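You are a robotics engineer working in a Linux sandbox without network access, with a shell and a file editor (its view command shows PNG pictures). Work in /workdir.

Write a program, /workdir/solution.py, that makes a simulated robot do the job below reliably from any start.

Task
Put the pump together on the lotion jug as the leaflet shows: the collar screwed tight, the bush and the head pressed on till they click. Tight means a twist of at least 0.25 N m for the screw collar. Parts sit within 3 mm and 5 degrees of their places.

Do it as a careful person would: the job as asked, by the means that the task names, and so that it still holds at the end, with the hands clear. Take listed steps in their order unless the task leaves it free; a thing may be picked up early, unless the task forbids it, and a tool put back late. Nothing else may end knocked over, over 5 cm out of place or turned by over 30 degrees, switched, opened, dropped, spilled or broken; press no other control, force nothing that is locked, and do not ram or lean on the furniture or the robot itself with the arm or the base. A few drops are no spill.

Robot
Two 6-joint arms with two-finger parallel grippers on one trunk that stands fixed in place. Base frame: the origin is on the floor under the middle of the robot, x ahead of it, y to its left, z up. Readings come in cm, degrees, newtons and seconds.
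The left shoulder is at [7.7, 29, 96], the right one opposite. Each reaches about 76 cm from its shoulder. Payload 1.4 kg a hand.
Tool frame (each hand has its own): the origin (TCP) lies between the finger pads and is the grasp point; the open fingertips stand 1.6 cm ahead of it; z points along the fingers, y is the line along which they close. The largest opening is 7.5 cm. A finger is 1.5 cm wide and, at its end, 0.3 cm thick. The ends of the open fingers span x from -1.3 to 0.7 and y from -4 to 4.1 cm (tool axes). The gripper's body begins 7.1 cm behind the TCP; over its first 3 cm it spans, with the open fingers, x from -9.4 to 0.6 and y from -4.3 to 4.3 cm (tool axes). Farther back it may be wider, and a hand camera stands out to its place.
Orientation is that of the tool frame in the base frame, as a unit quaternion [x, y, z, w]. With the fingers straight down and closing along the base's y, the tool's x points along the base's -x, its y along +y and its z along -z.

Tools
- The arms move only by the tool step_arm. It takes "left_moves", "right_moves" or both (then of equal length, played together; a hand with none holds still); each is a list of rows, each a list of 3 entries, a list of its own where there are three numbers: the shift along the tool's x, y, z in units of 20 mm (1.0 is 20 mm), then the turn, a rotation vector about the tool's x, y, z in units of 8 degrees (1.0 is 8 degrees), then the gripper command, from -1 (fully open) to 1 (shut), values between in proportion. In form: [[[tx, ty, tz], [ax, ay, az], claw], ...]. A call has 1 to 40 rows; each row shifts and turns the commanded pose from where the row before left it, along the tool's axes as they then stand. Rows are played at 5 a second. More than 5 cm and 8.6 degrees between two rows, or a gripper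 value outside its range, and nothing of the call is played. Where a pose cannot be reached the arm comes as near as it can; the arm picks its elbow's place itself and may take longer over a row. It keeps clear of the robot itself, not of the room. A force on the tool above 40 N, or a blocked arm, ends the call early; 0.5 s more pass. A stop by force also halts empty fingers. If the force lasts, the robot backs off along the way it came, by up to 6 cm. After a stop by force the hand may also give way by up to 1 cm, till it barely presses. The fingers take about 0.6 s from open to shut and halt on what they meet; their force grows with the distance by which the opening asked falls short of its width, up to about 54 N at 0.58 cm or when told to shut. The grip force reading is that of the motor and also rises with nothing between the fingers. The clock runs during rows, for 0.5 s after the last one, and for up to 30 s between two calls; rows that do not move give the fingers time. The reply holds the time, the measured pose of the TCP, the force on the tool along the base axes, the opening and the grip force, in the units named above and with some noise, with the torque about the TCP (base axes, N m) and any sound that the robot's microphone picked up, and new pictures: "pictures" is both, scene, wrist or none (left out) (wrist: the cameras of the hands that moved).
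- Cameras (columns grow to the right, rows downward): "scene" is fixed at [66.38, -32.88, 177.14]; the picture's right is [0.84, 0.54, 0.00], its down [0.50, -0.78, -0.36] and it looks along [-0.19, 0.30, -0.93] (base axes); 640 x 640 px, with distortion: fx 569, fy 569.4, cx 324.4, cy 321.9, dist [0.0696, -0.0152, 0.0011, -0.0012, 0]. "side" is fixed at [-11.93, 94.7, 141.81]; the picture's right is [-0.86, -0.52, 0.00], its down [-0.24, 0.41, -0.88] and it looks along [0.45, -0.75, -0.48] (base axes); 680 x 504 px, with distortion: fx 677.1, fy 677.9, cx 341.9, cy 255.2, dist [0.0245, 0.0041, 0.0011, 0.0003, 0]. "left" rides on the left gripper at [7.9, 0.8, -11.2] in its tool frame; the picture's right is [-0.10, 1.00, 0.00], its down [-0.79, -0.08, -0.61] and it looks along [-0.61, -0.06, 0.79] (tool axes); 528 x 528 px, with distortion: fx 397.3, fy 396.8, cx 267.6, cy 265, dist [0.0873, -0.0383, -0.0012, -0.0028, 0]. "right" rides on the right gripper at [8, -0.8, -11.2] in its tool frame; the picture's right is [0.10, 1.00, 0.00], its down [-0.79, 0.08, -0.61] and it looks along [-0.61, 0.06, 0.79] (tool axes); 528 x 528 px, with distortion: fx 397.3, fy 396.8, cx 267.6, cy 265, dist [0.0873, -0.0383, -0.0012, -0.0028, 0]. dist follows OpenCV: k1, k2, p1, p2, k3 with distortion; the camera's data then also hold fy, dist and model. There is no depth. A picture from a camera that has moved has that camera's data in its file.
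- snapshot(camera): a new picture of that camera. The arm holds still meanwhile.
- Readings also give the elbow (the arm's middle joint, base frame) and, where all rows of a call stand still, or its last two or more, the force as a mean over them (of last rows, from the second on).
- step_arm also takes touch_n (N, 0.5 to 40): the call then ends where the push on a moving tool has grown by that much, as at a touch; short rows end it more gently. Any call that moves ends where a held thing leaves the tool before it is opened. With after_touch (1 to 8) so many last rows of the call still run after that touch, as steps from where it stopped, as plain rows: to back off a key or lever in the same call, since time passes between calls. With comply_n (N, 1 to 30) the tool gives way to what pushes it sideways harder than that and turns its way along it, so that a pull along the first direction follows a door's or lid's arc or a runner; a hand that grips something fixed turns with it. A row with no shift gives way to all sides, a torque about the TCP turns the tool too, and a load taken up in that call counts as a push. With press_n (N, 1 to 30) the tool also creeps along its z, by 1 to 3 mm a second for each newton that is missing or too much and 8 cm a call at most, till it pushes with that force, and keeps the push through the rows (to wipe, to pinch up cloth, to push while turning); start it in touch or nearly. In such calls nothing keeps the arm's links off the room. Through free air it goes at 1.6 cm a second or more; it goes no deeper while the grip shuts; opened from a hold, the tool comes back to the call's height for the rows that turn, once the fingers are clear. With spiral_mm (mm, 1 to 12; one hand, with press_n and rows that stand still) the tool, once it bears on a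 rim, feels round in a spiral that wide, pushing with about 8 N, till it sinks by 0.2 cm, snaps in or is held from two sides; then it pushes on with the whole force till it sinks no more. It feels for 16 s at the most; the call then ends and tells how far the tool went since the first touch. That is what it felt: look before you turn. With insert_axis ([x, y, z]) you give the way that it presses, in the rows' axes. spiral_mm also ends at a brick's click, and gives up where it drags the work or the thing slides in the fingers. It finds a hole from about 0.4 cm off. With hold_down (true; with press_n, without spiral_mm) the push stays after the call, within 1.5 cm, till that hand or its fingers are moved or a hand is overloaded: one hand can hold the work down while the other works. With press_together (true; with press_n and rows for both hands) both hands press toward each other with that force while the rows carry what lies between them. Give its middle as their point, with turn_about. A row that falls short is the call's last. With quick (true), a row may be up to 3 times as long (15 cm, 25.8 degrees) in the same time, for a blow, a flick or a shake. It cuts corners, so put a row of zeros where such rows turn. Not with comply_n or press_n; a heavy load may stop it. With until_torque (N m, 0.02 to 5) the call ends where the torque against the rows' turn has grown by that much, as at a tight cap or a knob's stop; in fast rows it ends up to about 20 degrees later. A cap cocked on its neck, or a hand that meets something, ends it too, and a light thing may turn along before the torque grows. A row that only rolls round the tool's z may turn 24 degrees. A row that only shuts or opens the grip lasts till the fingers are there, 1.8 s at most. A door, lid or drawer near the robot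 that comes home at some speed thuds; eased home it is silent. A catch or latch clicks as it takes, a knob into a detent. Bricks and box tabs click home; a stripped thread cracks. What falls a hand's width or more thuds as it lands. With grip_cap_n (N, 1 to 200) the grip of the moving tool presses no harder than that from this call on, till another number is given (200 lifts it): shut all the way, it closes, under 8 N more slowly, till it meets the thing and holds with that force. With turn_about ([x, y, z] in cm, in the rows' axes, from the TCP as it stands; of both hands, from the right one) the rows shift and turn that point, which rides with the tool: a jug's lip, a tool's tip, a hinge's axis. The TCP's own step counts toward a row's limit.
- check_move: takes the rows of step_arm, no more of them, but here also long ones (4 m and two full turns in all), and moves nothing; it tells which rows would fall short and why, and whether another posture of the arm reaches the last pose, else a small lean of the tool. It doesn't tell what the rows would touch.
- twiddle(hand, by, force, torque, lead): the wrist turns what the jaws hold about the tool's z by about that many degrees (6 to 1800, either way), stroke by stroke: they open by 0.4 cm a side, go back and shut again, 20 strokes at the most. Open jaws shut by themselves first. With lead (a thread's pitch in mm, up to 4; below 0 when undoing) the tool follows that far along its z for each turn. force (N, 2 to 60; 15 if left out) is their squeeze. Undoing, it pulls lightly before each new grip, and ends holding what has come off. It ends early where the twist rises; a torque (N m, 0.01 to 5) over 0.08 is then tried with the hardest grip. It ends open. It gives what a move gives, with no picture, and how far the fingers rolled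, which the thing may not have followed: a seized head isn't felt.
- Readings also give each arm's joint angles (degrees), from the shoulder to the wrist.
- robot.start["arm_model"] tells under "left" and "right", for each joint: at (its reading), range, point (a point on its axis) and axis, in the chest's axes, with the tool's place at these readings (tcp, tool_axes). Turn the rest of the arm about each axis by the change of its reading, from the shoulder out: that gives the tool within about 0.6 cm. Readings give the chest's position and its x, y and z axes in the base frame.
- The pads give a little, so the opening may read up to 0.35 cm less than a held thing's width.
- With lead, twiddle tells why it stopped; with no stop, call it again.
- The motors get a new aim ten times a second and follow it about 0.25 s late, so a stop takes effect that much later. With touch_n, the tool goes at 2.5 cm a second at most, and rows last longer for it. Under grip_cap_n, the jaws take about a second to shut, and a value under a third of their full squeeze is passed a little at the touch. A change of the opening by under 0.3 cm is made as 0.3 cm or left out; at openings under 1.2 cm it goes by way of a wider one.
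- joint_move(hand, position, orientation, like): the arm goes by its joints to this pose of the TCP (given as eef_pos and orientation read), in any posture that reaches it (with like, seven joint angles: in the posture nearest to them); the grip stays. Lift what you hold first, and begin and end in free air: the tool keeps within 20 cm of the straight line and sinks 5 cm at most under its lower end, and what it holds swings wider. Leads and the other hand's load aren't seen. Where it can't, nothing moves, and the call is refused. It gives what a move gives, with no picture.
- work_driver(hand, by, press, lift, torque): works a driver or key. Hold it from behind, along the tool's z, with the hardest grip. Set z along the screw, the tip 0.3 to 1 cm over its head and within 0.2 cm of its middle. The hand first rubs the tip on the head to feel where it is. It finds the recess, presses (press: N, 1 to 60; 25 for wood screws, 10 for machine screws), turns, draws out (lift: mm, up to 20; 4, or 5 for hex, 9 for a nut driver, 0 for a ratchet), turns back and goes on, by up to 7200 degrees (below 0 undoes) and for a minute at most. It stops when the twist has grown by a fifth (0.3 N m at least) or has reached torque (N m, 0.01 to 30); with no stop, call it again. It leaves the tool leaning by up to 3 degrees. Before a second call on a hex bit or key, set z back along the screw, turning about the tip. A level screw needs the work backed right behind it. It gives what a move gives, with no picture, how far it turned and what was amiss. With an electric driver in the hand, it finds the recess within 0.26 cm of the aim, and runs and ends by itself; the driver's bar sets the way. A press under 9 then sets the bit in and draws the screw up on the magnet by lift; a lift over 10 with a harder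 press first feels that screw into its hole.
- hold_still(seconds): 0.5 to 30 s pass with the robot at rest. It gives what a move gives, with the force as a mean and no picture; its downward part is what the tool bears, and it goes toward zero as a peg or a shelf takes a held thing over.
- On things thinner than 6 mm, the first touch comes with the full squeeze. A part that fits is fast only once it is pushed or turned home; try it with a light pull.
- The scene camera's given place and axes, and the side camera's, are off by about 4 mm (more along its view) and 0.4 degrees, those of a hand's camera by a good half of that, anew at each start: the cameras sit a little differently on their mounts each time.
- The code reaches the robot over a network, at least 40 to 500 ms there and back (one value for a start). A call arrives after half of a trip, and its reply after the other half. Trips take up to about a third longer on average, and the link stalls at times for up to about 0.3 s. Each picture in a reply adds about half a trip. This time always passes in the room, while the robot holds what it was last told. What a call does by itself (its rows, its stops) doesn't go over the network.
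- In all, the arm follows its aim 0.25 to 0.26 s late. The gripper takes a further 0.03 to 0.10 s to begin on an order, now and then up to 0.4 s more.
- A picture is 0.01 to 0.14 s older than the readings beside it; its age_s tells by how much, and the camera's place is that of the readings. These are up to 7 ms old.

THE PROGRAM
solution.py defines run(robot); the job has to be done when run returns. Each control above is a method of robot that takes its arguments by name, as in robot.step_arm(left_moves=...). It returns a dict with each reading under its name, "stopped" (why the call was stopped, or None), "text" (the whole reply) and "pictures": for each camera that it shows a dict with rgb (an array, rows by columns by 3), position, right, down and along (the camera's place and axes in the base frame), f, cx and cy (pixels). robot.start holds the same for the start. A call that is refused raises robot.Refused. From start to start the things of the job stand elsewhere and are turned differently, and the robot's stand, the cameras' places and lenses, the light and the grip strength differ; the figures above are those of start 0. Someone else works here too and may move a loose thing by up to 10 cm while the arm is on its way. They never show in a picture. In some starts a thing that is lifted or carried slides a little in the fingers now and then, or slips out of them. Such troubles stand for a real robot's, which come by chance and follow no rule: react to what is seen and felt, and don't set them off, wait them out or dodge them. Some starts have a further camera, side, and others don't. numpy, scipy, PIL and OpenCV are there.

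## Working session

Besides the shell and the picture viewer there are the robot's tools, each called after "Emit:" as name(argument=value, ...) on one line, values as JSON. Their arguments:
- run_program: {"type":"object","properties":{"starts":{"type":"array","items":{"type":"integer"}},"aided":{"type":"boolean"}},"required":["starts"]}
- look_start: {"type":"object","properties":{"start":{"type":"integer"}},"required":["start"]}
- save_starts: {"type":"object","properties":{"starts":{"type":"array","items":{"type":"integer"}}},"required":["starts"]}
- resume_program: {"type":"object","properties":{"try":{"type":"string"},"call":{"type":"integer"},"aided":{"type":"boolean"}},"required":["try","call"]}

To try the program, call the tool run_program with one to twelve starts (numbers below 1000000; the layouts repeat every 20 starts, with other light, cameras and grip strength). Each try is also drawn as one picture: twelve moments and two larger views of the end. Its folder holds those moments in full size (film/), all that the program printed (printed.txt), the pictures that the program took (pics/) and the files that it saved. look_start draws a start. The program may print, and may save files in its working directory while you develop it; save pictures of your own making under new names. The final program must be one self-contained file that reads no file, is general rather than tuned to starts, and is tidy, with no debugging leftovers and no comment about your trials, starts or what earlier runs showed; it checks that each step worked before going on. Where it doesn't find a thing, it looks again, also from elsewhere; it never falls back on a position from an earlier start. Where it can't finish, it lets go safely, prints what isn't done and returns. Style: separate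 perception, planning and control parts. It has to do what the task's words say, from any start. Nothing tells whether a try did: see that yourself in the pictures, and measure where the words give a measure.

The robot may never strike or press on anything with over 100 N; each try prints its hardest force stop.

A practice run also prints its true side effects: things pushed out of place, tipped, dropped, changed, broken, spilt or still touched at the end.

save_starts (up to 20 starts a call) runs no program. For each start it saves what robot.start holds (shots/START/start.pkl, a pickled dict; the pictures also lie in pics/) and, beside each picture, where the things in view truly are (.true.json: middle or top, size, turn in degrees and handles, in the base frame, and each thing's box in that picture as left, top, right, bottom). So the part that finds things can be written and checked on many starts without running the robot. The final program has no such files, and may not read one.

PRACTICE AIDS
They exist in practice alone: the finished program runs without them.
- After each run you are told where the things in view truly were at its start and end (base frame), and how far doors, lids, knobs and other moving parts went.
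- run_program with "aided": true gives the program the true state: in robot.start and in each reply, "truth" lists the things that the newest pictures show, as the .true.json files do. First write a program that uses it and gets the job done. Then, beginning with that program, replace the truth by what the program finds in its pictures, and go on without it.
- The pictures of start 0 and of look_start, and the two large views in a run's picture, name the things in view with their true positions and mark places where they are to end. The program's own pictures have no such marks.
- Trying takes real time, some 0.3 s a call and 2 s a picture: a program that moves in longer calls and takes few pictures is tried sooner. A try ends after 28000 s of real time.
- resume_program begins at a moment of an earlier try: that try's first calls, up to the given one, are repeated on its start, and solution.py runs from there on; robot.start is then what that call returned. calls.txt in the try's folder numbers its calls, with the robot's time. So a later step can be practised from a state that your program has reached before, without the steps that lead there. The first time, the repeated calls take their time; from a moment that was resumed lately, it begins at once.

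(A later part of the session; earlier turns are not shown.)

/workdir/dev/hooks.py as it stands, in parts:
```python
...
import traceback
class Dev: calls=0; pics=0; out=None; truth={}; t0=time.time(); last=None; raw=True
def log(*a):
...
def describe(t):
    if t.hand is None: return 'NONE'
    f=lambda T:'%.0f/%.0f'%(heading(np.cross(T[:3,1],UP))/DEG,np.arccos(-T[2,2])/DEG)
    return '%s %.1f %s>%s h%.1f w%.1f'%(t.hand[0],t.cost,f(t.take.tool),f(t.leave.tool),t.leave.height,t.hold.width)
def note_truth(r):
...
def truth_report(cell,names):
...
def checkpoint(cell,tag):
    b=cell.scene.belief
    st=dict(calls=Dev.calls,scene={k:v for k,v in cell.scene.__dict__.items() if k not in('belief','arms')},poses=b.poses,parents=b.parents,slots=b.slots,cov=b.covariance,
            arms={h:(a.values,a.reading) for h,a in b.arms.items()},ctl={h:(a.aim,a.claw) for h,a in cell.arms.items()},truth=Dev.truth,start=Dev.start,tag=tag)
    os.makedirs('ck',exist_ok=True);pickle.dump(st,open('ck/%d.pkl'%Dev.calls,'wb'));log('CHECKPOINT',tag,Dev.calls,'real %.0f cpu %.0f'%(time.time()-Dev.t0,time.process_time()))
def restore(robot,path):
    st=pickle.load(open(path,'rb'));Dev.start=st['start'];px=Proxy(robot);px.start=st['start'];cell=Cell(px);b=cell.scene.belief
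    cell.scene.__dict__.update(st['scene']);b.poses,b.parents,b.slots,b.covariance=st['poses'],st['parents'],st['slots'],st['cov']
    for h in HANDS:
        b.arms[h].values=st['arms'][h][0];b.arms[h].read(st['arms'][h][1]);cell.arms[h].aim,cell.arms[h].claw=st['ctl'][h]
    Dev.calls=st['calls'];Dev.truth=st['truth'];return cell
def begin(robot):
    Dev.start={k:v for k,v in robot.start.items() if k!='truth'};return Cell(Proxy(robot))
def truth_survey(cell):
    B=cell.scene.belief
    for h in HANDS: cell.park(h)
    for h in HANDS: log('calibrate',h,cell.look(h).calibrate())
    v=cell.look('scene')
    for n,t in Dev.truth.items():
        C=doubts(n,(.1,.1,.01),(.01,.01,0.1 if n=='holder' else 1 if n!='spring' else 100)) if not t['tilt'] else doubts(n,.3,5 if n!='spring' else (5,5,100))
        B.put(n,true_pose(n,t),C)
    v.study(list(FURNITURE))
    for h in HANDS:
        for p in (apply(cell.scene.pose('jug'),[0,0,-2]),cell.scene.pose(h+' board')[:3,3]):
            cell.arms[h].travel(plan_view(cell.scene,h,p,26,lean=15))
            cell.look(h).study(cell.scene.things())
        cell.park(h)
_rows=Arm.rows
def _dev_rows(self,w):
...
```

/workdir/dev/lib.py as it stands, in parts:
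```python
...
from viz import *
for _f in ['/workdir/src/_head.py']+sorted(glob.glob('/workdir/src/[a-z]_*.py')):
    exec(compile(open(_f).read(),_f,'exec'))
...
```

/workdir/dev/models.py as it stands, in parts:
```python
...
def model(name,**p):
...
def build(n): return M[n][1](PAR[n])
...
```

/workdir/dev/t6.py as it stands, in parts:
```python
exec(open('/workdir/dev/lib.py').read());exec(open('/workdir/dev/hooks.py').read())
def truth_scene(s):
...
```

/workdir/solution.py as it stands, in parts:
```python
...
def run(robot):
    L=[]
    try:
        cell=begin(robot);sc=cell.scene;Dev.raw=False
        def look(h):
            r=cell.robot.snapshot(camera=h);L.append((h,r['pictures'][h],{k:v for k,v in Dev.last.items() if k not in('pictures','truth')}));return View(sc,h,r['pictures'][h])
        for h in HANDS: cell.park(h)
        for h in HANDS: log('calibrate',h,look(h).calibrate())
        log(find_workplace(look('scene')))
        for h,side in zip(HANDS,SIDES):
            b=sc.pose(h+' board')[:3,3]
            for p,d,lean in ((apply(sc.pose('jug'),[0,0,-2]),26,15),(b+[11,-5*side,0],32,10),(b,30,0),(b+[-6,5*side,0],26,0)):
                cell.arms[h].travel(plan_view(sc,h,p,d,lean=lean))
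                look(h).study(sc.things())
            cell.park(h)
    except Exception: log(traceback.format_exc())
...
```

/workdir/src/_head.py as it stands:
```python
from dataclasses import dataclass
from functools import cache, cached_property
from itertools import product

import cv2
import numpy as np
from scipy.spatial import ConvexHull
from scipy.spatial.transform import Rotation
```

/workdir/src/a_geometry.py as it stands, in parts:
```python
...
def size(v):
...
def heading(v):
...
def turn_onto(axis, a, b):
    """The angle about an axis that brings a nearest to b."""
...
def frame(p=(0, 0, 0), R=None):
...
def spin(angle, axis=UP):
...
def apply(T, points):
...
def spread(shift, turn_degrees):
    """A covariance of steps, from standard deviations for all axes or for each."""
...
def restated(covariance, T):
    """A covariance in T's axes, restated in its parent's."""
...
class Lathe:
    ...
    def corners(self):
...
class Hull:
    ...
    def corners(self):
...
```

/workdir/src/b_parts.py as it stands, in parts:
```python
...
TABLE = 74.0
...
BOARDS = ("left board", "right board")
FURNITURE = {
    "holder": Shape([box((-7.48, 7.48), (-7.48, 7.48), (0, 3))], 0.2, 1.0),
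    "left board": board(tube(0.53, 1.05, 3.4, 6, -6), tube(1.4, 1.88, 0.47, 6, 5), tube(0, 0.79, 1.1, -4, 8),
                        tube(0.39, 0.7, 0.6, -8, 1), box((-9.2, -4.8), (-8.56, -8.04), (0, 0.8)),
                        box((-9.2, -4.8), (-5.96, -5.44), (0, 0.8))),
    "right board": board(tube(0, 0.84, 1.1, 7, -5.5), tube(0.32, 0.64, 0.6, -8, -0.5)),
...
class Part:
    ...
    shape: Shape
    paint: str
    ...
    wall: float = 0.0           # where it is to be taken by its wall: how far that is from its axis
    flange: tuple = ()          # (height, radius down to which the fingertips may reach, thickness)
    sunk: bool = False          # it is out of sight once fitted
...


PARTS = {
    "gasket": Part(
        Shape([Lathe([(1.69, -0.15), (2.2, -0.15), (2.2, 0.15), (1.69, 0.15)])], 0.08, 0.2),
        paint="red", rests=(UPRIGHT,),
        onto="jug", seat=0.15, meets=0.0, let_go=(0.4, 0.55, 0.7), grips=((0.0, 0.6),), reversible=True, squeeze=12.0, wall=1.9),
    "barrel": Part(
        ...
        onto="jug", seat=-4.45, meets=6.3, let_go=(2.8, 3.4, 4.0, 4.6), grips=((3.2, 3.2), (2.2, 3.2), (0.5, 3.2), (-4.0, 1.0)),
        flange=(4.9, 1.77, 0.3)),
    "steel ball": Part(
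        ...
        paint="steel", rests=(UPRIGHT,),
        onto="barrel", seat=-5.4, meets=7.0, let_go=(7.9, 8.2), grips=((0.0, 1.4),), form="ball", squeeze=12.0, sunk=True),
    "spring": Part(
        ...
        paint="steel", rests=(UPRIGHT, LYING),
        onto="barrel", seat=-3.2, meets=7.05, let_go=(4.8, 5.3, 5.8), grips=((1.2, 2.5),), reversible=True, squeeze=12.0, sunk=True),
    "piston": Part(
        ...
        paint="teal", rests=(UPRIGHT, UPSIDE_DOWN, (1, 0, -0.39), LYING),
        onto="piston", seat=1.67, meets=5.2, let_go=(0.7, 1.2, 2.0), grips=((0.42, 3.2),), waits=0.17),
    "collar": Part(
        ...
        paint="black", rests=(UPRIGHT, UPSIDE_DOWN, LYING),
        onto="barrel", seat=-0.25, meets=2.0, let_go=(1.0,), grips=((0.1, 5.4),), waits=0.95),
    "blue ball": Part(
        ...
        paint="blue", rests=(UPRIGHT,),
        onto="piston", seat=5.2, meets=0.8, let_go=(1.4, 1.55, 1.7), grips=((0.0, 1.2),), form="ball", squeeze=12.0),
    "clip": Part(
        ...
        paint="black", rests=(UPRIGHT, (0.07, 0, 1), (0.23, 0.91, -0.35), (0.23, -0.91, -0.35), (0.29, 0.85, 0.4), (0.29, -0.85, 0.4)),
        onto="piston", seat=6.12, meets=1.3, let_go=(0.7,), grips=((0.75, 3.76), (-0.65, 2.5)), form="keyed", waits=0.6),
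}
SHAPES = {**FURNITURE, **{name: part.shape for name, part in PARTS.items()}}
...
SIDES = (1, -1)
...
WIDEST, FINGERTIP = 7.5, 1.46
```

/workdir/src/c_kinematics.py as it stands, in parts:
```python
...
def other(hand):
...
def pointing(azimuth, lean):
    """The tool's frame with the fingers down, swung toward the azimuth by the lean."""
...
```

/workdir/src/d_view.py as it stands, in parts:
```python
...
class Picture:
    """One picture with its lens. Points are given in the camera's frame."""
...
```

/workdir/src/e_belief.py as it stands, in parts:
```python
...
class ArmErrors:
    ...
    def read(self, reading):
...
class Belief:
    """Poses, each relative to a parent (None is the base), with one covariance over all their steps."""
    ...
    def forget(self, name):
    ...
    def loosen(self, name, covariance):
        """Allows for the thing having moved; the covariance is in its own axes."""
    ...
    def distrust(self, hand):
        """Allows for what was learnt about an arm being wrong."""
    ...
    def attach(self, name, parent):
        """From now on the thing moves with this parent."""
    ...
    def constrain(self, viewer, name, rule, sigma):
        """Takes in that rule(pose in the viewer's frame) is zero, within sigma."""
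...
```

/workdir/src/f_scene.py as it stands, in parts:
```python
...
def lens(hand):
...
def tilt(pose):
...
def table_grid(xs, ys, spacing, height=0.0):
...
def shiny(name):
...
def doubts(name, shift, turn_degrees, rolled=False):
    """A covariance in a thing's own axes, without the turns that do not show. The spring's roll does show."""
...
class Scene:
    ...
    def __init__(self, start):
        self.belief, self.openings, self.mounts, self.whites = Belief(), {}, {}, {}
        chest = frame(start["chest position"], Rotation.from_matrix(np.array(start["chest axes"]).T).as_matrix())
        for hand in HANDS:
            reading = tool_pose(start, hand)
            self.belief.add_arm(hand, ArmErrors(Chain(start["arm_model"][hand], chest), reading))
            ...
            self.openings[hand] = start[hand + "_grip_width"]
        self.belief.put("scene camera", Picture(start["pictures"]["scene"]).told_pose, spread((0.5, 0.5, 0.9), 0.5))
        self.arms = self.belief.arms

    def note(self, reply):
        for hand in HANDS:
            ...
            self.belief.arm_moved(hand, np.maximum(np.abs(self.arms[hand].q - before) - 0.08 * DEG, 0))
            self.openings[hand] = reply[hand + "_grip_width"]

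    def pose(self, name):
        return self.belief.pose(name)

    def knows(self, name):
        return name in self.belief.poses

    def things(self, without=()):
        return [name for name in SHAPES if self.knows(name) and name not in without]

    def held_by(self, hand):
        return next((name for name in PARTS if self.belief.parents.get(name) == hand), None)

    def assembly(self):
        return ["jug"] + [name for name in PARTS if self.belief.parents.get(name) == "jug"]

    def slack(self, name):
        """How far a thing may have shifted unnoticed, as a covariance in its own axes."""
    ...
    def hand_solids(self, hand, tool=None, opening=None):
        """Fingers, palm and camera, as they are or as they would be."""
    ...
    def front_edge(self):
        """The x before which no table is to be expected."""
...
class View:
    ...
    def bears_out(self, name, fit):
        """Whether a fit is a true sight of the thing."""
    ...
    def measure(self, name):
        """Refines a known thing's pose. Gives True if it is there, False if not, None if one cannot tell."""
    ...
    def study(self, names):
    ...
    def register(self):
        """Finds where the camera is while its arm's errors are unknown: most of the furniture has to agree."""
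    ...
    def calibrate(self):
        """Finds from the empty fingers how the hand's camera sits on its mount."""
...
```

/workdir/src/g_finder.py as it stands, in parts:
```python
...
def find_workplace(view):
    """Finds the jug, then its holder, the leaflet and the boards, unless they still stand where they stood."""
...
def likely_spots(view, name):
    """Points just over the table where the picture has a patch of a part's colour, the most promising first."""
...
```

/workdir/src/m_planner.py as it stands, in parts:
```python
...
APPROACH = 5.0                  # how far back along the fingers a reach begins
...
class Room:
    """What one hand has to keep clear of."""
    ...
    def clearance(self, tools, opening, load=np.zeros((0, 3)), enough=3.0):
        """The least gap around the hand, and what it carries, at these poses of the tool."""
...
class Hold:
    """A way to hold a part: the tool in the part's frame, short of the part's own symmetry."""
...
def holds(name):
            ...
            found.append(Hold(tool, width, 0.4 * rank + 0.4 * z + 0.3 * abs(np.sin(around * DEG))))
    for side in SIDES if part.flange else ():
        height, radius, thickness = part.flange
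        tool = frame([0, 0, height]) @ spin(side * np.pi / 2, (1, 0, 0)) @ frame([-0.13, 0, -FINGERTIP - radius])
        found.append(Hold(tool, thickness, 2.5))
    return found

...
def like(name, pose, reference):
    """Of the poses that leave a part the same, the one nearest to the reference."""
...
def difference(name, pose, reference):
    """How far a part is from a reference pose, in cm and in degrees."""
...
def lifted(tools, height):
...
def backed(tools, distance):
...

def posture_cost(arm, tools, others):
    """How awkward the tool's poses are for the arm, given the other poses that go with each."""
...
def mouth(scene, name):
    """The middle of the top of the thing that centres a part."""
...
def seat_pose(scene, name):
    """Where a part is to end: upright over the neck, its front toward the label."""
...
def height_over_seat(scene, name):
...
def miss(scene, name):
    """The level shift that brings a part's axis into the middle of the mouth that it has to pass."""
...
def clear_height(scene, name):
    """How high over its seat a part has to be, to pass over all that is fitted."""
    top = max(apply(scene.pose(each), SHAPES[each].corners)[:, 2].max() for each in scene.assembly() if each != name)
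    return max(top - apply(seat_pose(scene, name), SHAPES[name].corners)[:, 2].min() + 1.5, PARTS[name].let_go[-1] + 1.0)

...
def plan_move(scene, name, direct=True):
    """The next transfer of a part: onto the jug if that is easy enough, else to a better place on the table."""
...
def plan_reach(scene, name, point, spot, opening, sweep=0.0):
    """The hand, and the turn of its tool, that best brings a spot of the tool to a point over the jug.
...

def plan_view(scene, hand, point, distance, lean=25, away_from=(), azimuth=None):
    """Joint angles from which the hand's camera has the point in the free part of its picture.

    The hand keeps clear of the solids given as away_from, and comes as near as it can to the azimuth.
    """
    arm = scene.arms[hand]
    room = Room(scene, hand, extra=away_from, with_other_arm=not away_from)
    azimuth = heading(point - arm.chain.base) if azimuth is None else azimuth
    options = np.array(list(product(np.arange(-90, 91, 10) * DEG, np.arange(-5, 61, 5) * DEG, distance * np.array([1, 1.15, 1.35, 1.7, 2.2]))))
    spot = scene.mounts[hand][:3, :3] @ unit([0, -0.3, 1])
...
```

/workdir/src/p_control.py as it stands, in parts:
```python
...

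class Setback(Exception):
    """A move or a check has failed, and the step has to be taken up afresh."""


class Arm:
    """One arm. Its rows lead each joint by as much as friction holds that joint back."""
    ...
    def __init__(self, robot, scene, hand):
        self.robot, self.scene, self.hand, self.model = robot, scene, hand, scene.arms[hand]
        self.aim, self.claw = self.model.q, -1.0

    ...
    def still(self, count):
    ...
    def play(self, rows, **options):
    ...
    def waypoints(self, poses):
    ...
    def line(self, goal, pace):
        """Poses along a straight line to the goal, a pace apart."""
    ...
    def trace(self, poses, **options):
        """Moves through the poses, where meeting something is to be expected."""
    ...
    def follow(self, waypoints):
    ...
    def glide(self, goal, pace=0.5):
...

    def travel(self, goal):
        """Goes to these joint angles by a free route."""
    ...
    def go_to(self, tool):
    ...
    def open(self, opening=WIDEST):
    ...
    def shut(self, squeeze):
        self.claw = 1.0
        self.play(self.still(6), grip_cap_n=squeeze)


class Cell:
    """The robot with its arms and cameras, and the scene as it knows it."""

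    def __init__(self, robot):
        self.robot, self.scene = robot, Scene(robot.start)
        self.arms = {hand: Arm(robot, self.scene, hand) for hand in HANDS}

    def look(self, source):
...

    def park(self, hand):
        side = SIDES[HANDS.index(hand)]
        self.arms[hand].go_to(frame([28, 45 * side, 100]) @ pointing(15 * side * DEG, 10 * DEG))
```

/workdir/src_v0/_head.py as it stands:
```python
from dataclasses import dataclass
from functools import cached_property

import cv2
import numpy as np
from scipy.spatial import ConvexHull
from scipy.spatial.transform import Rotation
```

View /workdir/pics/v.png

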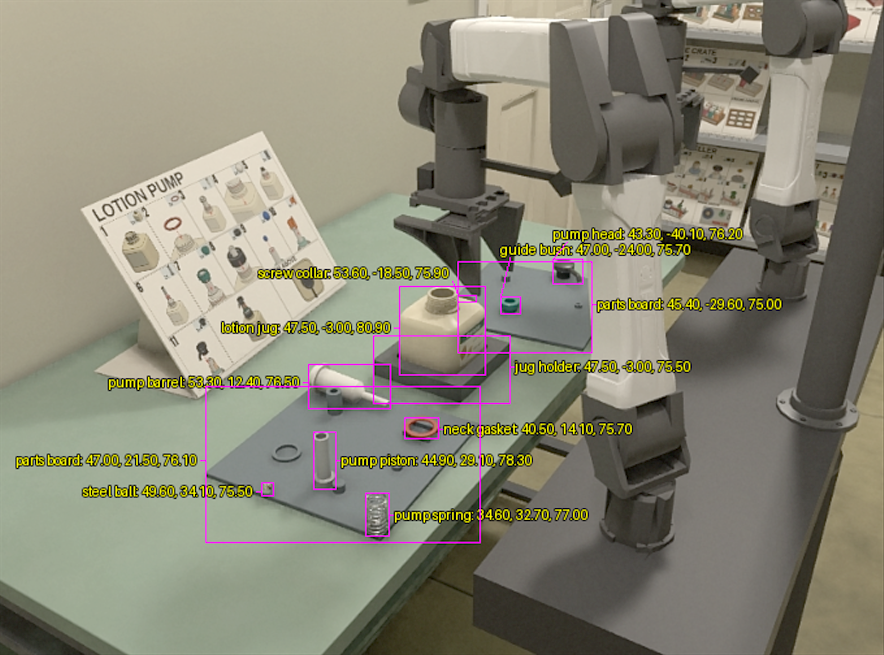

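```bash
cd /workdir; python - <<'EOF'
def sub(path,a,b,n=1):
    s=open(path).read(); assert s.count(a)>=1,(path,a); open(path,'w').write(s.replace(a,b) if n==0 else s.replace(a,b,n))
P='/workdir/src/m_planner.py'
sub(P,'''    for side in SIDES if part.flange else ():
        height, radius, thickness = part.flange
        tool = frame([0, 0, height]) @ spin(side * np.pi / 2, (1, 0, 0)) @ frame([-0.13, 0, -FINGERTIP - radius])
        found.append(Hold(tool, thickness, 2.5))
''','''    for side, around in product(SIDES, range(10)) if part.flange else ():
        height, radius, thickness = part.flange
        tool = spin(around * DEG) @ frame([0, 0, height]) @ spin(side * np.pi / 2, (1, 0, 0))
        found.append(Hold(backed(tool, FINGERTIP + radius), thickness, 1.8))
''')
sub(P,'''def plan_view(scene, hand, point, distance, lean=25, away_from=(), azimuth=None):
    """Joint angles from which the hand's camera has the point in the free part of its picture.

    The hand keeps clear of the solids given as away_from, and comes as near as it can to the azimuth.
    """''','''def plan_view(scene, hand, point, distance, lean=25, swing=0, away_from=()):
    """Joint angles from which the hand's camera has the point in the free part of its picture.

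    The hand comes from its shoulder's side, swung round by so many degrees, and keeps clear of the solids away_from.
    """''')
sub(P,"    azimuth = heading(point - arm.chain.base) if azimuth is None else azimuth\n","    azimuth = heading(point - arm.chain.base) + swing * DEG\n")
P='/workdir/src/f_scene.py'
sub(P,'''        self.belief, self.openings, self.mounts, self.whites = Belief(), {}, {}, {}
''','''        self.belief, self.openings, self.mounts, self.whites = Belief(), {}, {}, {}
        self.registered, self.last_seen, self.sounds = set(), {}, []
        self.fixed_cameras = [source for source in ("scene", "side") if source in start["pictures"]]
''')
sub(P,'''        self.belief.put("scene camera", Picture(start["pictures"]["scene"]).told_pose, spread((0.5, 0.5, 0.9), 0.5))
''','''        for source in self.fixed_cameras:
            self.belief.put(lens(source), Picture(start["pictures"][source]).told_pose, spread((0.5, 0.5, 0.9), 0.5))
''')
sub(P,'''            self.openings[hand] = reply[hand + "_grip_width"]

''','''            self.openings[hand] = reply[hand + "_grip_width"]
        if reply.get("heard"):
            self.sounds.append(reply["heard"])

    def lose(self, name):
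        self.last_seen[name] = self.pose(name)[:3, 3]
        self.belief.forget(name)

    def jolt(self):
        """Allows for the jug and the parts on it having been touched."""
        self.belief.loosen("jug", spread((0.05, 0.05, 0), (0, 0, 0.6)))
        for name in self.assembly()[1:]:
            self.belief.loosen(name, doubts(name, 0.04, 0.6))

''')
sub(P,'''    def slack(self, name):''','''    def is_loose(self, name):
        return name in PARTS and self.knows(name) and self.belief.parents[name] is None

    def slack(self, name):''')
P='/workdir/src/g_finder.py'
s=open(P).read()
s+='''

def find_on_jug(views, name, poses):
    """Enters a part as resting on the jug, at the one of the poses that the pictures best bear out, if any."""
    belief, slack = views[0].belief, doubts(name, (0.15, 0.15, 0.25), (3, 3, 8), rolled=True)

    def worth(view, pose):
        guess = inv(view.pose) @ pose
        fit = view.fit(name, guess, restated(slack, guess))
        return min(fit.count / 80, 1) * (fit.support - 0.4 if view.bears_out(name, fit) else -0.15)

    scores = [sum(worth(view, pose) for view in views) for pose in poses]
    if max(scores) > 0.04:
        belief.put(name, inv(belief.pose("jug")) @ poses[np.argmax(scores)], slack, "jug")
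        for view in views:
            view.measure(name)
    return max(scores) > 0.04
'''
open(P,'w').write(s)
EOF
cat > src/s_looking.py <<'EOF'
# ======================================================================================
# The job 1: looking
# ======================================================================================

def observe(cell, hand):
    """Brings the scene up to date from a hand's camera. Gives the view, and what it found to be there or gone."""
    scene, view = cell.scene, cell.look(hand)
    if hand not in scene.registered and not view.register():
        raise Setback(f"the {hand} camera does not make out the workplace")
    scene.registered.add(hand)
    seen = view.study(scene.things())
    furniture = [seen[name] for name in FURNITURE]
    if False in furniture:
        jug = scene.pose("jug")
        find_workplace(cell.look("scene"))
        if size(gap(jug, scene.pose("jug"))[:3]) > 1.0:
            raise Setback("the jug has been moved")
        if furniture.count(False) > max(1, furniture.count(True)):
            scene.belief.distrust(hand)
            scene.registered.remove(hand)
            raise Setback(f"the {hand} camera has lost its bearings")
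    for name, there in seen.items():
        if there is False and scene.is_loose(name) and find_part(view, name):
            seen[name] = True
    return view, seen


def look_at(cell, hand, point, distance, lean=10, swing=0):
    """Takes a hand's camera to where it sees the point, and enters the missing parts that it shows."""
    cell.park(other(hand))
    goal = plan_view(cell.scene, hand, point, distance, lean, swing)
    if goal is None:
        return None
    cell.arms[hand].travel(goal)
    view = observe(cell, hand)[0]
    for name in PARTS:
        if not cell.scene.knows(name):
            find_part(view, name)
    return view


def overviews(cell):
    """Views of the whole table: from the fixed cameras with the arms here or there, then from the hands."""
    for spot in PARKS:
        for hand in HANDS:
            cell.park(hand, spot)
        for source in cell.scene.fixed_cameras:
            yield cell.look(source)
    for hand, side in zip(HANDS, SIDES):
        cell.arms[hand].go_to(frame([34, 16 * side, 112]) @ pointing(-20 * side * DEG, 0))
        yield cell.look(hand)
        cell.park(hand)


def survey(cell):
    """Finds the furniture, ties both hands' cameras to it, and looks over the boards."""
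    scene = cell.scene
    for hand in HANDS:
        for spot in PARKS:
            cell.park(hand, spot)
            if cell.look(hand).calibrate():
                break
    if not any(find_workplace(view) for view in overviews(cell)):
        raise Setback("the jug, its holder, the leaflet and the boards were not all found")
    for hand, name in zip(HANDS, BOARDS):
        jug, middle = apply(scene.pose("jug"), [0, 0, -2]), scene.pose(name)[:3, 3]
        for point, distance, lean in ((jug, 26, 15), (middle + [8, 0, 0], 30, 10), (middle - [7, 0, 0], 30, 0)):
            with suppress(Setback):
                look_at(cell, hand, point, distance, lean)


def places_to_search(cell, name):
    """Where a part was last seen, where the fixed cameras show its colour, and then all the table."""
    scene = cell.scene
    if name in scene.last_seen:
        yield np.r_[scene.last_seen[name][:2], TABLE + 1]
    for hand in HANDS:
        cell.park(hand)
    for source in scene.fixed_cameras:
        yield from likely_spots(cell.look(source), name)[:4]
    grid = table_grid((scene.front_edge() + 8, 82), (-56, 57), 16, 1.0).reshape(-1, 3)
    yield from sorted(grid, key=lambda point: (point[1] < 0, point[0], point[1]))


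def nearer_hand(scene, point):
    return HANDS[int(point[1] < scene.pose("jug")[1, 3] * 0.5)]


def search(cell, name):
    """Finds a part whose place is not known: on the jug if it was last seen there, else on the table."""
    scene, neck = cell.scene, cell.scene.pose("jug")[:3, 3]
    off_axis = size((scene.last_seen[name] - neck)[:2]) if name in scene.last_seen else np.inf
    for hand in HANDS if off_axis < 3 else ():
        view = look_at(cell, hand, neck + 2 * UP, 18, 20)
        if view and find_on_jug([view], name, poses_on_jug(scene, name, clear_height(scene, name))):
            return
    for swing in (0, 50, -50):
        for point in places_to_search(cell, name):
            with suppress(Setback):
                look_at(cell, nearer_hand(scene, point), point, 27, swing=swing)
            if scene.knows(name):
                return
        if PARTS[name].sunk and off_axis < 1.2:
            return enter_seated(scene, name)
    raise Impasse(f"the {name} is nowhere to be seen")


def poses_on_jug(scene, name, highest, reference=None):
    """The poses in which a part may have come to rest on the jug's axis."""
    part, seat = PARTS[name], seat_pose(scene, name)
    heights = [0.0] if part.form == "ball" else np.arange(part.waits, highest + 0.5, 0.5)
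    seats = [seat @ spin(yaw * DEG) for yaw in range(0, 360, 20)] if part.form == "keyed" and reference is None else [seat]
    return [lifted(pose, height) for pose in seats for height in heights]


def enter_seated(scene, name):
    scene.belief.put(name, inv(scene.pose("jug")) @ seat_pose(scene, name), doubts(name, 0.1, 2, rolled=True), "jug")


def post_observer(cell, hand, point, tools):
    """Sets the other hand where its camera sees the point, clear of this hand at these poses of its tool."""
    busy = [solid for tool in tools for solid in cell.scene.hand_solids(hand, tool, WIDEST)]
    goal = plan_view(cell.scene, other(hand), point, 17, away_from=busy)
    if goal is None:
        cell.park(other(hand))
    else:
        cell.arms[other(hand)].travel(goal)
        observe(cell, other(hand))
EOF
cat > src/t_task.py <<'EOF'
# ======================================================================================
# The job 2: taking, carrying and fitting parts
# ======================================================================================

def take(cell, name, transfer):
    """Brings the fingers round a loose part, looking on the way, shuts them on it and lifts it."""
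    scene, arm, planned = cell.scene, cell.arms[transfer.hand], cell.scene.pose(name)

    def grasp():
        return like(name, scene.pose(name), planned) @ inv(planned) @ transfer.take.tool

    def sighted(afresh):
        view, seen = observe(cell, arm.hand)
        if afresh and view.supports.get(name, 0) < (0.55 if shiny(name) else 0.65) and find_part(view, name):
            seen[name] = True
        shift, turn = difference(name, scene.pose(name), planned)
        if seen[name] is False:
            scene.lose(name)
            raise Setback(f"the {name} is not where it was")
        if shift > 0.7 or turn > 8:
            raise Setback(f"the {name} does not lie as it seemed to")
        return bool(seen[name])

    cell.park(other(arm.hand))
    arm.open(transfer.take.opening)
    arm.go_to(backed(grasp(), APPROACH))
    found = sighted(afresh=True)
    arm.glide(backed(grasp(), 1.8))
    if not sighted(afresh=not found) and not found:
        scene.lose(name)
        raise Setback(f"the {name} cannot be made out")
    arm.glide(grasp(), 0.2)
    sighted(afresh=False)
    if size(gap(arm.tool, grasp())[:3]) > 0.15:
        arm.glide(grasp(), 0.2)
    log("grasp error", gap(arm.tool, grasp()) * [1, 1, 1, 57, 57, 57])  #dev
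    arm.shut(PARTS[name].squeeze)
    log("opening", arm.opening, transfer.hold.width)  #dev
    if not arm.grips(transfer.hold.width):
        raise Setback(f"the fingers did not shut on the {name}")
    scene.sounds.clear()
    scene.belief.attach(name, arm.hand)
    scene.belief.loosen(name, doubts(name, 0.15, 3))
    scene.belief.constrain(arm.hand, name, lambda pose: pose[1, 3] - (inv(transfer.take.tool) @ planned)[1, 3], 0.06)
    lift_clear(cell, arm, name)
    check_hold(cell, arm, name)


def lift_clear(cell, arm, name):
    """Lifts a held part off the table, or off the jug and all that is on it."""
    scene = cell.scene
    on_jug = size((scene.pose(name) - scene.pose("jug"))[:2, 3]) < 4
    rise = clear_height(scene, name) - height_over_seat(scene, name) if on_jug else TABLE + 3.3 - lowest(name, scene.pose(name))
    if rise > 0.3:
        arm.glide(lifted(arm.tool, rise))


def check_hold(cell, arm, name):
    """Sees how the part lies in the fingers now."""
    scene = cell.scene
    scene.belief.loosen(name, doubts(name, 0.04, 0.7))
    view, seen = observe(cell, arm.hand)
    if not seen[name]:
        scene.belief.loosen(name, doubts(name, 0.5, 10))
        seen[name] = view.measure(name)
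    if not arm.holding() or seen[name] is False:
        raise Setback(f"the {name} is not in the fingers as it was")


def tool_for(scene, name, pose, near):
    """The pose of the tool, close to the one given, that brings the part that it holds to a pose."""
    held = scene.belief.poses[name]
    return like(name, pose, near @ held) @ inv(held)


def set_down(cell, name, transfer):
    """Lays a held part on the table."""
    scene, arm, pose = cell.scene, cell.arms[transfer.hand], transfer.target.pose
    cell.park(other(arm.hand))
    arm.go_to(tool_for(scene, name, lifted(pose, 3.0), transfer.leave.tool))
    check_hold(cell, arm, name)
    arm.glide(tool_for(scene, name, lifted(pose, 1.0), arm.tool), 0.3)
    check_hold(cell, arm, name)
    arm.lower(tool_for(scene, name, lifted(pose, 0.05), arm.tool))
    arm.open(transfer.leave.opening)
    scene.belief.attach(name, None)
    scene.belief.loosen(name, doubts(name, 0.25, 4))
    arm.glide(backed(arm.tool, APPROACH))
    observe(cell, arm.hand)


def line_up(cell, arm, name, height):
    """Comes down to a height over the seat, again and again, until both cameras see the part on the axis."""
    scene, bias = cell.scene, np.zeros(3)
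    for attempt in range(5):
        for extra, pace in ((1.0, 0.3), (0.0, 0.2)):
            arm.glide(frame(bias) @ tool_for(scene, name, lifted(seat_pose(scene, name), height + extra), arm.tool), pace)
        check_hold(cell, arm, name)
        observe(cell, other(arm.hand))
        off, turn = miss(scene, name), difference(name, scene.pose(name), seat_pose(scene, name))[1]
        log("miss", off, "turn", turn, "height", height_over_seat(scene, name) - height)  #dev
        if size(off) < PARTS[name].play * (1 + 0.25 * attempt) and turn < 2 + 0.5 * attempt:
            return
        bias += 0.5 * np.clip(off, -0.2, 0.2) * (attempt > 0)
    raise Setback(f"the {name} does not line up")


def put_on(cell, name, transfer):
    """Carries a held part over the jug, lines it up, lowers it and lets go."""
    scene, arm, part, leave = cell.scene, cell.arms[transfer.hand], PARTS[name], transfer.leave
    high, last = clear_height(scene, name), max(part.meets + 0.35, leave.height)
    post_observer(cell, arm.hand, mouth(scene, name),
                  [leave.tool, lifted(leave.tool, high), backed(lifted(leave.tool, leave.height), APPROACH)])
    arm.go_to(tool_for(scene, name, lifted(seat_pose(scene, name), max(high, last + 1.5)), leave.tool))
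    scene.belief.loosen(name, doubts(name, 0.1, 2))
    check_hold(cell, arm, name)
    observe(cell, other(arm.hand))
    line_up(cell, arm, name, last)
    if last > leave.height:
        short = arm.lower(tool_for(scene, name, lifted(seat_pose(scene, name), leave.height), arm.tool))
        scene.jolt()
        if short > 0.5:
            raise Setback(f"the {name} met something on its way down")
        check_hold(cell, arm, name)
        log("down", short, miss(scene, name), height_over_seat(scene, name) - leave.height)  #dev
        if height_over_seat(scene, name) > leave.height + 0.6:
            raise Setback(f"the {name} gave way in the fingers")
    let_go(cell, arm, name, leave.opening)


def let_go(cell, arm, name, opening):
    """Opens the fingers over the jug, draws them back, and sees where the part has come to rest."""
    scene = cell.scene
    height, pose = height_over_seat(scene, name), scene.pose(name)
    arm.open(opening)
    scene.lose(name)
    scene.jolt()
    arm.glide(backed(arm.tool, APPROACH))
    views = [observe(cell, hand)[0] for hand in HANDS]
    if not find_on_jug(views, name, poses_on_jug(scene, name, height, pose)) and PARTS[name].sunk:
        enter_seated(scene, name)


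def check_rest(scene, name):
    """Sees to it that a part on the jug rests as it should; if not, it counts as loose again."""
    part, height = PARTS[name], height_over_seat(scene, name)
    turn = difference(name, scene.pose(name), seat_pose(scene, name))[1]
    log("rests", name, "height", height, "miss", miss(scene, name), "turn", turn)  #dev
    if part.form != "ball" and (height > part.waits + 0.45 or size(miss(scene, name)) > 0.45
                                or turn > (3.8 if part.form == "keyed" else 8)):
        scene.belief.attach(name, None)
        raise Setback(f"the {name} does not sit right")


def press_home(cell, name):
    """Presses a part down with the fingertips until it clicks."""
    scene, spot, opening = cell.scene, np.array([0.6, 0, FINGERTIP]), PARTS[name].pressed_at

    def top():
        return apply(scene.pose(name), [0, 0, SHAPES[name].corners[:, 2].max()])

    def over(height):
        return frame(top() + height * UP, turn) @ frame(-spot)

    if "snap" in scene.sounds:
        return
    wide = opening and opening + 1.2
    hand, turn = plan_reach(scene, name, top(), spot, wide)
    arm = cell.arms[hand]
    post_observer(cell, hand, top(), [over(0), backed(over(0), APPROACH)])
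    arm.open(wide)
    arm.go_to(backed(over(0.4), APPROACH))
    for back, pace in ((1.2, 0.5), (0.0, 0.2)):
        observe(cell, hand)
        arm.glide(backed(over(0.4), back), pace)
    for each in HANDS:
        observe(cell, each)
    log("press error", gap(arm.tool, over(0.4))[:3])  #dev
    if size(gap(arm.tool, over(0.4))[:2]) > 0.12:
        arm.glide(over(0.3), 0.2)
    arm.open(opening)
    start = arm.tool
    for force in (20, 26, 30):
        if "snap" not in scene.sounds:
            arm.press_down(force)
    arm.glide(lifted(start, 0.5), 0.3)
    arm.open(wide)
    scene.jolt()
    scene.belief.loosen(name, doubts(name, (0, 0, PARTS[name].waits), 1.5))
    arm.glide(backed(arm.tool, APPROACH))
    for each in HANDS:
        observe(cell, each)
    log("pressed", scene.sounds, height_over_seat(scene, name))  #dev
    if "snap" not in scene.sounds:
        raise Setback(f"the {name} has not clicked")


def screw_tight(cell, name):
    """Screws the collar down stroke by stroke, and then pulls it tight."""
    scene, spot, stroke, width = cell.scene, np.array([0, 0, 0.6]), 80 * DEG, PARTS[name].grips[0][1]

    def middle():
        return scene.pose(name)[:3, 3]

    def grip():
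        return frame(middle() + 0.3 * UP, turn) @ frame(-spot)

    def arc(angle, drop=0.0):
        shares = np.linspace(0, 1, int(abs(angle) / (3 * DEG)) + 2)[1:]
        return [lifted(frame(middle()) @ spin(angle * share) @ frame(-middle()) @ arm.tool, -drop * share) for share in shares]

    hand, turn = plan_reach(scene, name, middle() - 0.4 * UP, spot, width + 1.6, stroke)
    arm, jams = cell.arms[hand], 0
    swept = [frame(middle()) @ spin(-stroke * share) @ frame(-middle()) @ grip() for share in (0, 0.5, 1)]
    post_observer(cell, hand, middle(), [*swept, backed(grip(), APPROACH)])
    arm.open(width + 1.6)
    arm.go_to(backed(grip(), APPROACH))
    observe(cell, hand)
    for _ in range(20):
        arm.glide(grip(), 0.3)
        for each in HANDS:
            observe(cell, each)
        height = height_over_seat(scene, name)
        if size(gap(arm.tool, grip())[:3]) > 0.15:
            arm.glide(grip(), 0.2)
        arm.shut(54)
        if not arm.grips(width):
            raise Setback(f"the fingers did not shut on the {name}")
        stopped = arm.trace(arc(-stroke, 0.16), until_torque=0.3)["stopped"]
        log("stroke", height, bool(stopped), "tilt", tilt(scene.pose(name)) / DEG)  #dev
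        tight = stopped and height < 0.3 and any(arm.twist(arc(-degrees * DEG)) > TIGHT for degrees in np.arange(1.5, 8, 0.75))
        if stopped and height >= 0.3:
            jams += 1
            arm.trace(arc(turn_onto(UP, arm.tool[:3, 1], turn[:, 1]) + 20 * DEG * (jams > 1)), until_torque=0.6)
        arm.open(width + 1.6)
        scene.jolt()
        scene.belief.loosen(name, doubts(name, 0.08, 0.5))
        if tight or jams > 3:
            break
        arm.follow(arm.waypoints(arc(turn_onto(UP, arm.tool[:3, 1], turn[:, 1]))))
    arm.glide(backed(arm.tool, APPROACH + 1))
    if not tight:
        raise Setback(f"the {name} does not come tight")


# ======================================================================================
# The job 3: the steps in their order, and what to do when one fails
# ======================================================================================

TIGHT = 0.48        # N m as read, which includes the wrist's friction


def recover(cell):
    """After a setback: notes what has left the fingers, and draws the hands back from what they were at."""
    scene = cell.scene
    for arm in cell.arms.values():
        with suppress(Setback):
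            arm.rest()
            name = scene.held_by(arm.hand)
            if name and arm.holding():
                lift_clear(cell, arm, name)
                continue
            if name:
                scene.lose(name)
            if arm.claw == 1.0:
                arm.open(min(arm.opening + 1.2, WIDEST))
            if Room(scene, arm.hand).clearance(arm.tool, arm.opening) < 2.0 or name:
                arm.glide(backed(arm.tool, APPROACH))


def finish(cell, name):
    check_rest(cell.scene, name)
    if PARTS[name].pressed_at is not None:
        press_home(cell, name)
    elif name == "collar":
        screw_tight(cell, name)


def fit_part(cell, name):
    """Takes a part from wherever it is to its place, one step at a time."""
    scene, tries_with_hold = cell.scene, 0
    for _ in range(20):
        try:
            if not scene.knows(name):
                search(cell, name)
            elif name in scene.assembly():
                return finish(cell, name)
            else:
                transfer = plan_move(scene, name, direct=tries_with_hold < 3)
                log(name, describe(transfer))  #dev
                if transfer.hand is None:
                    raise Impasse(f"there is no way to handle the {name} as it lies")
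                tries_with_hold = 0 if scene.is_loose(name) else tries_with_hold + 1
                step = take if scene.is_loose(name) else put_on if isinstance(transfer.target, OnJug) else set_down
                step(cell, name, transfer)
        except Setback as setback:
            print(f"{name}: {setback}")
            log("SETBACK", name, setback)  #dev
            recover(cell)
    raise Impasse(f"the {name} would not go into place")


def stand_down(cell):
    """Lays down what is held, and takes both hands away."""
    recover(cell)
    for hand, arm in cell.arms.items():
        with suppress(Setback):
            if name := cell.scene.held_by(hand):
                transfer = plan_move(cell.scene, name, direct=False)
                if transfer.hand:
                    set_down(cell, name, transfer)
    for hand in HANDS:
        with suppress(Setback):
            cell.park(hand)


def run(robot):
    cell, left_to_do = Cell(robot), list(PARTS)
    try:
        survey(cell)
        for name in PARTS:
            fit_part(cell, name)
            left_to_do.remove(name)
    except (Setback, Impasse) as trouble:
        print(f"Giving up: {trouble}.")
    stand_down(cell)
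    print("Not fitted: " + ", ".join(left_to_do) if left_to_do else "The pump is together.")
EOF
python - <<'EOF'
def sub(path,a,b,n=1):
    s=open(path).read(); assert s.count(a)>=1,(path,a); open(path,'w').write(s.replace(a,b) if n==0 else s.replace(a,b,n))
P='/workdir/src/p_control.py'
sub(P,'''class Setback(Exception):
    """A move or a check has failed, and the step has to be taken up afresh."""
''','''PARKS = ((28, 45, 100), (12, 58, 104))      # places for the left hand; the right hand's are opposite


class Setback(Exception):
    """A move or a check has failed, and the step has to be taken up afresh."""


class Impasse(Exception):
    """The job cannot go on."""
''')
sub(P,"self.aim, self.claw = self.model.q, -1.0","self.aim, self.claw, self.gripped = self.model.q, -1.0, 0.0")
sub(P,'''    def travel(self, goal):''','''    def lower(self, goal):
        """Goes slowly down to the goal or to a touch. Gives how far it has stopped above the goal."""
        stopped = self.trace(self.line(goal, 0.2), touch_n=10)["stopped"]
        return (self.tool - goal)[2, 3] if stopped else 0.0

    def press_down(self, force):
        self.play(self.still(10), press_n=force, insert_axis=(-self.tool[2, :3]).tolist())

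    def twist(self, poses):
        """Strives for the poses from where the tool is. Gives the torque about the upright that resists."""
        torque = self.trace(poses)[self.hand + "_ft_torque"][2]
        log("twist", torque)  #dev
        return torque

    def rest(self):
        self.play(self.still(3))

    def travel(self, goal):''')
sub(P,'''        self.play(self.still(6), grip_cap_n=squeeze)
''','''        self.play(self.still(6), grip_cap_n=squeeze)
        self.gripped = self.opening

    def grips(self, width):
        return max(width - 0.5, 0.4 * width) < self.opening < width + 0.3

    def holding(self):
        return self.opening > max(self.gripped - 0.6, 0.45 * self.gripped)
''')
sub(P,'''    def park(self, hand):
        side = SIDES[HANDS.index(hand)]
        self.arms[hand].go_to(frame([28, 45 * side, 100]) @ pointing(15 * side * DEG, 10 * DEG))''','''    def park(self, hand, spot=PARKS[0]):
        arm = self.arms[hand]
        spot = np.multiply(spot, [1, SIDES[HANDS.index(hand)], 1])
        if size(arm.tool[:3, 3] - spot) > 3:
            arm.go_to(frame(spot) @ pointing(0.45 * heading(spot - arm.model.chain.base), 10 * DEG))''')
P='/workdir/src/b_parts.py'
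sub(P,'''    flange: tuple''','''    play: float = 0.09          # how far off the axis it may come down
    pressed_at: float = None    # where it is to be pressed home: the opening between the fingertips that press
    flange: tuple''')
sub(P,"squeeze=12.0, wall=1.9),","squeeze=12.0, wall=1.9, play=0.13),")
sub(P,"flange=(4.9, 1.77, 0.3)),","flange=(4.9, 1.77, 0.3), play=0.16),")
sub(P,'form="ball", squeeze=12.0, sunk=True),','form="ball", squeeze=12.0, sunk=True, play=0.2),')
sub(P,'reversible=True, squeeze=12.0, sunk=True),','reversible=True, squeeze=12.0, sunk=True, play=0.11),')
sub(P,'waits=0.17),','waits=0.17, pressed_at=2.15),')
sub(P,'waits=0.95),','waits=0.95, play=0.11),')
sub(P,'grips=((0.0, 1.2),), form="ball", squeeze=12.0),','grips=((0.0, 1.2),), form="ball", squeeze=12.0, play=0.13),')
sub(P,'form="keyed", waits=0.6),','form="keyed", waits=0.6, pressed_at=0.0),')
sub('/workdir/src/_head.py','from dataclasses','from contextlib import suppress\nfrom dataclasses')
P='/workdir/src/m_planner.py'
sub(P,'''def posture_cost(''','''def lowest(name, pose):
    return apply(pose, SHAPES[name].corners)[:, 2].min()


def posture_cost(''')
sub(P,"top - apply(seat_pose(scene, name), SHAPES[name].corners)[:, 2].min() + 1.5","top - lowest(name, seat_pose(scene, name)) + 1.5")
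P='/workdir/dev/hooks.py'
s=open(P).read()
s=s[:s.index('def truth_survey')]+s[s.index('_rows=Arm.rows'):]
s=s.replace("""f=lambda T:'%.0f/%.0f'%(""","""f=lambda T:'-' if T is None else '%.0f/%.0f'%(""").replace("""return '%s %.1f %s>%s h%.1f w%.1f'%(t.hand[0],""","""return '%s %s %.1f %s>%s h%.1f w%.1f'%(type(t.target).__name__,t.hand[0],""")
s=s.replace("ctl={h:(a.aim,a.claw) for","ctl={h:(a.aim,a.claw,a.gripped) for").replace("cell.arms[h].aim,cell.arms[h].claw=st['ctl'][h]","cell.arms[h].aim,cell.arms[h].claw,cell.arms[h].gripped=st['ctl'][h]")
s=s.replace("raw=True","raw=False")
s+='''
import builtins
def dev_run(robot,ck=None,first=None,last=None):
    cell=restore(robot,ck) if ck else begin(robot);names=list(PARTS);left=names[names.index(first) if first else 0:names.index(last)+1 if last else None]
    try:
        try:
            if not ck: survey(cell);log('KNOWN',[n for n in PARTS if cell.scene.knows(n)]);truth_report(cell,list(PARTS));checkpoint(cell,'survey')
            for n in list(left):
                fit_part(cell,n);left.remove(n);truth_report(cell,[n]);checkpoint(cell,n)
        except (Setback,Impasse) as e: log('GIVE UP',e)
        stand_down(cell)
    except Exception: log('CRASH',traceback.format_exc())
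    log('END',left or 'DONE','real %.0f cpu %.0f'%(time.time()-Dev.t0,time.process_time()),'sim',Dev.last['time'])
_find_part=find_part
def find_part(view,name):
    n=len(view.fits);r=_find_part(view,name);del view.fits[n:]
    if r: log('  found',name,view.scene.pose(name)[:3,3],'tilt %.0f'%(tilt(view.scene.pose(name))/DEG),'support %.2f'%view.supports.get(name,0))
    return r
_find_on_jug=find_on_jug
def find_on_jug(views,name,poses):
    for v in views: v.fits=[]
    r=_find_on_jug(views,name,poses)
    log('  on jug',name,r,[' '.join('%.2f/%d'%(f.support,f.count) for n,f in v.fits[:min(len(poses),12)]) for v in views]);return r
for _n in ('take','put_on','set_down','press_home','screw_tight','search'):
    def _w(f,_n=_n):
        def g(cell,name,*a):
            checkpoint(cell,'before %s %s'%(_n,name));return f(cell,name,*a)
        return g
    globals()[_n]=_w(globals()[_n])
'''
open(P,'w').write(s)
EOF
cat > dev/devsol.py <<'EOF'
exec(open('/workdir/dev/lib.py').read());exec(compile(open('/workdir/dev/hooks.py').read(),'hooks','exec'))
def run(robot):
    dev_run(robot)
EOF
cp dev/devsol.py solution.py; OMP_NUM_THREADS=1 python dev/t6.py 8,6; python -m pyflakes --version 2>&1 | head -1
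```

```text
8 barrel RELAY OnTable l 11.1 -21/58>-66/10 h0.0 w0.3 to [46. 11.] tilt 84 then OnJug l 2.8 24/4>-40/80 h3.4 w3.2 (3s) | press r25 | screw r25 | head RELAY OnTable r 3.2 -21/40>33/40 h0.0 w3.8 to [ 48. -29.] tilt 0 then OnJug r 0.7 -57/30>45/30 h0.7 w3.8 (3s)
6 press r15 | screw r10
python3.13: No module named pyflakes
```

```bash
cd /workdir; cat > build.py <<'EOF'
# usage: build.py            -> the final program
#        build.py dev [args of dev_run]   -> with logging hooks
import glob,sys
parts=[open(f).read().strip('\n') for f in ['/workdir/src/_head.py']+sorted(glob.glob('/workdir/src/[a-z]_*.py'))]
text='\n\n\n'.join(parts)+'\n'
if sys.argv[1:2]==['dev']:
    hooks=open('/workdir/dev/hooks.py').read()
    text+="\nimport glob,pickle,json,sys,time,os\nnp.set_printoptions(precision=2,suppress=True,linewidth=200)\n"+hooks
    text+="\ndef run(robot):\n    dev_run(robot%s)\n"%''.join(','+a for a in sys.argv[2:])
else:
    text=''.join(l for l in text.splitlines(True) if not l.rstrip().endswith('#dev'))
compile(text,'solution.py','exec');open('/workdir/solution.py','w').write(text);print(len(text.splitlines()),'lines')
EOF
python build.py dev
```

```text
2573 lines
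```

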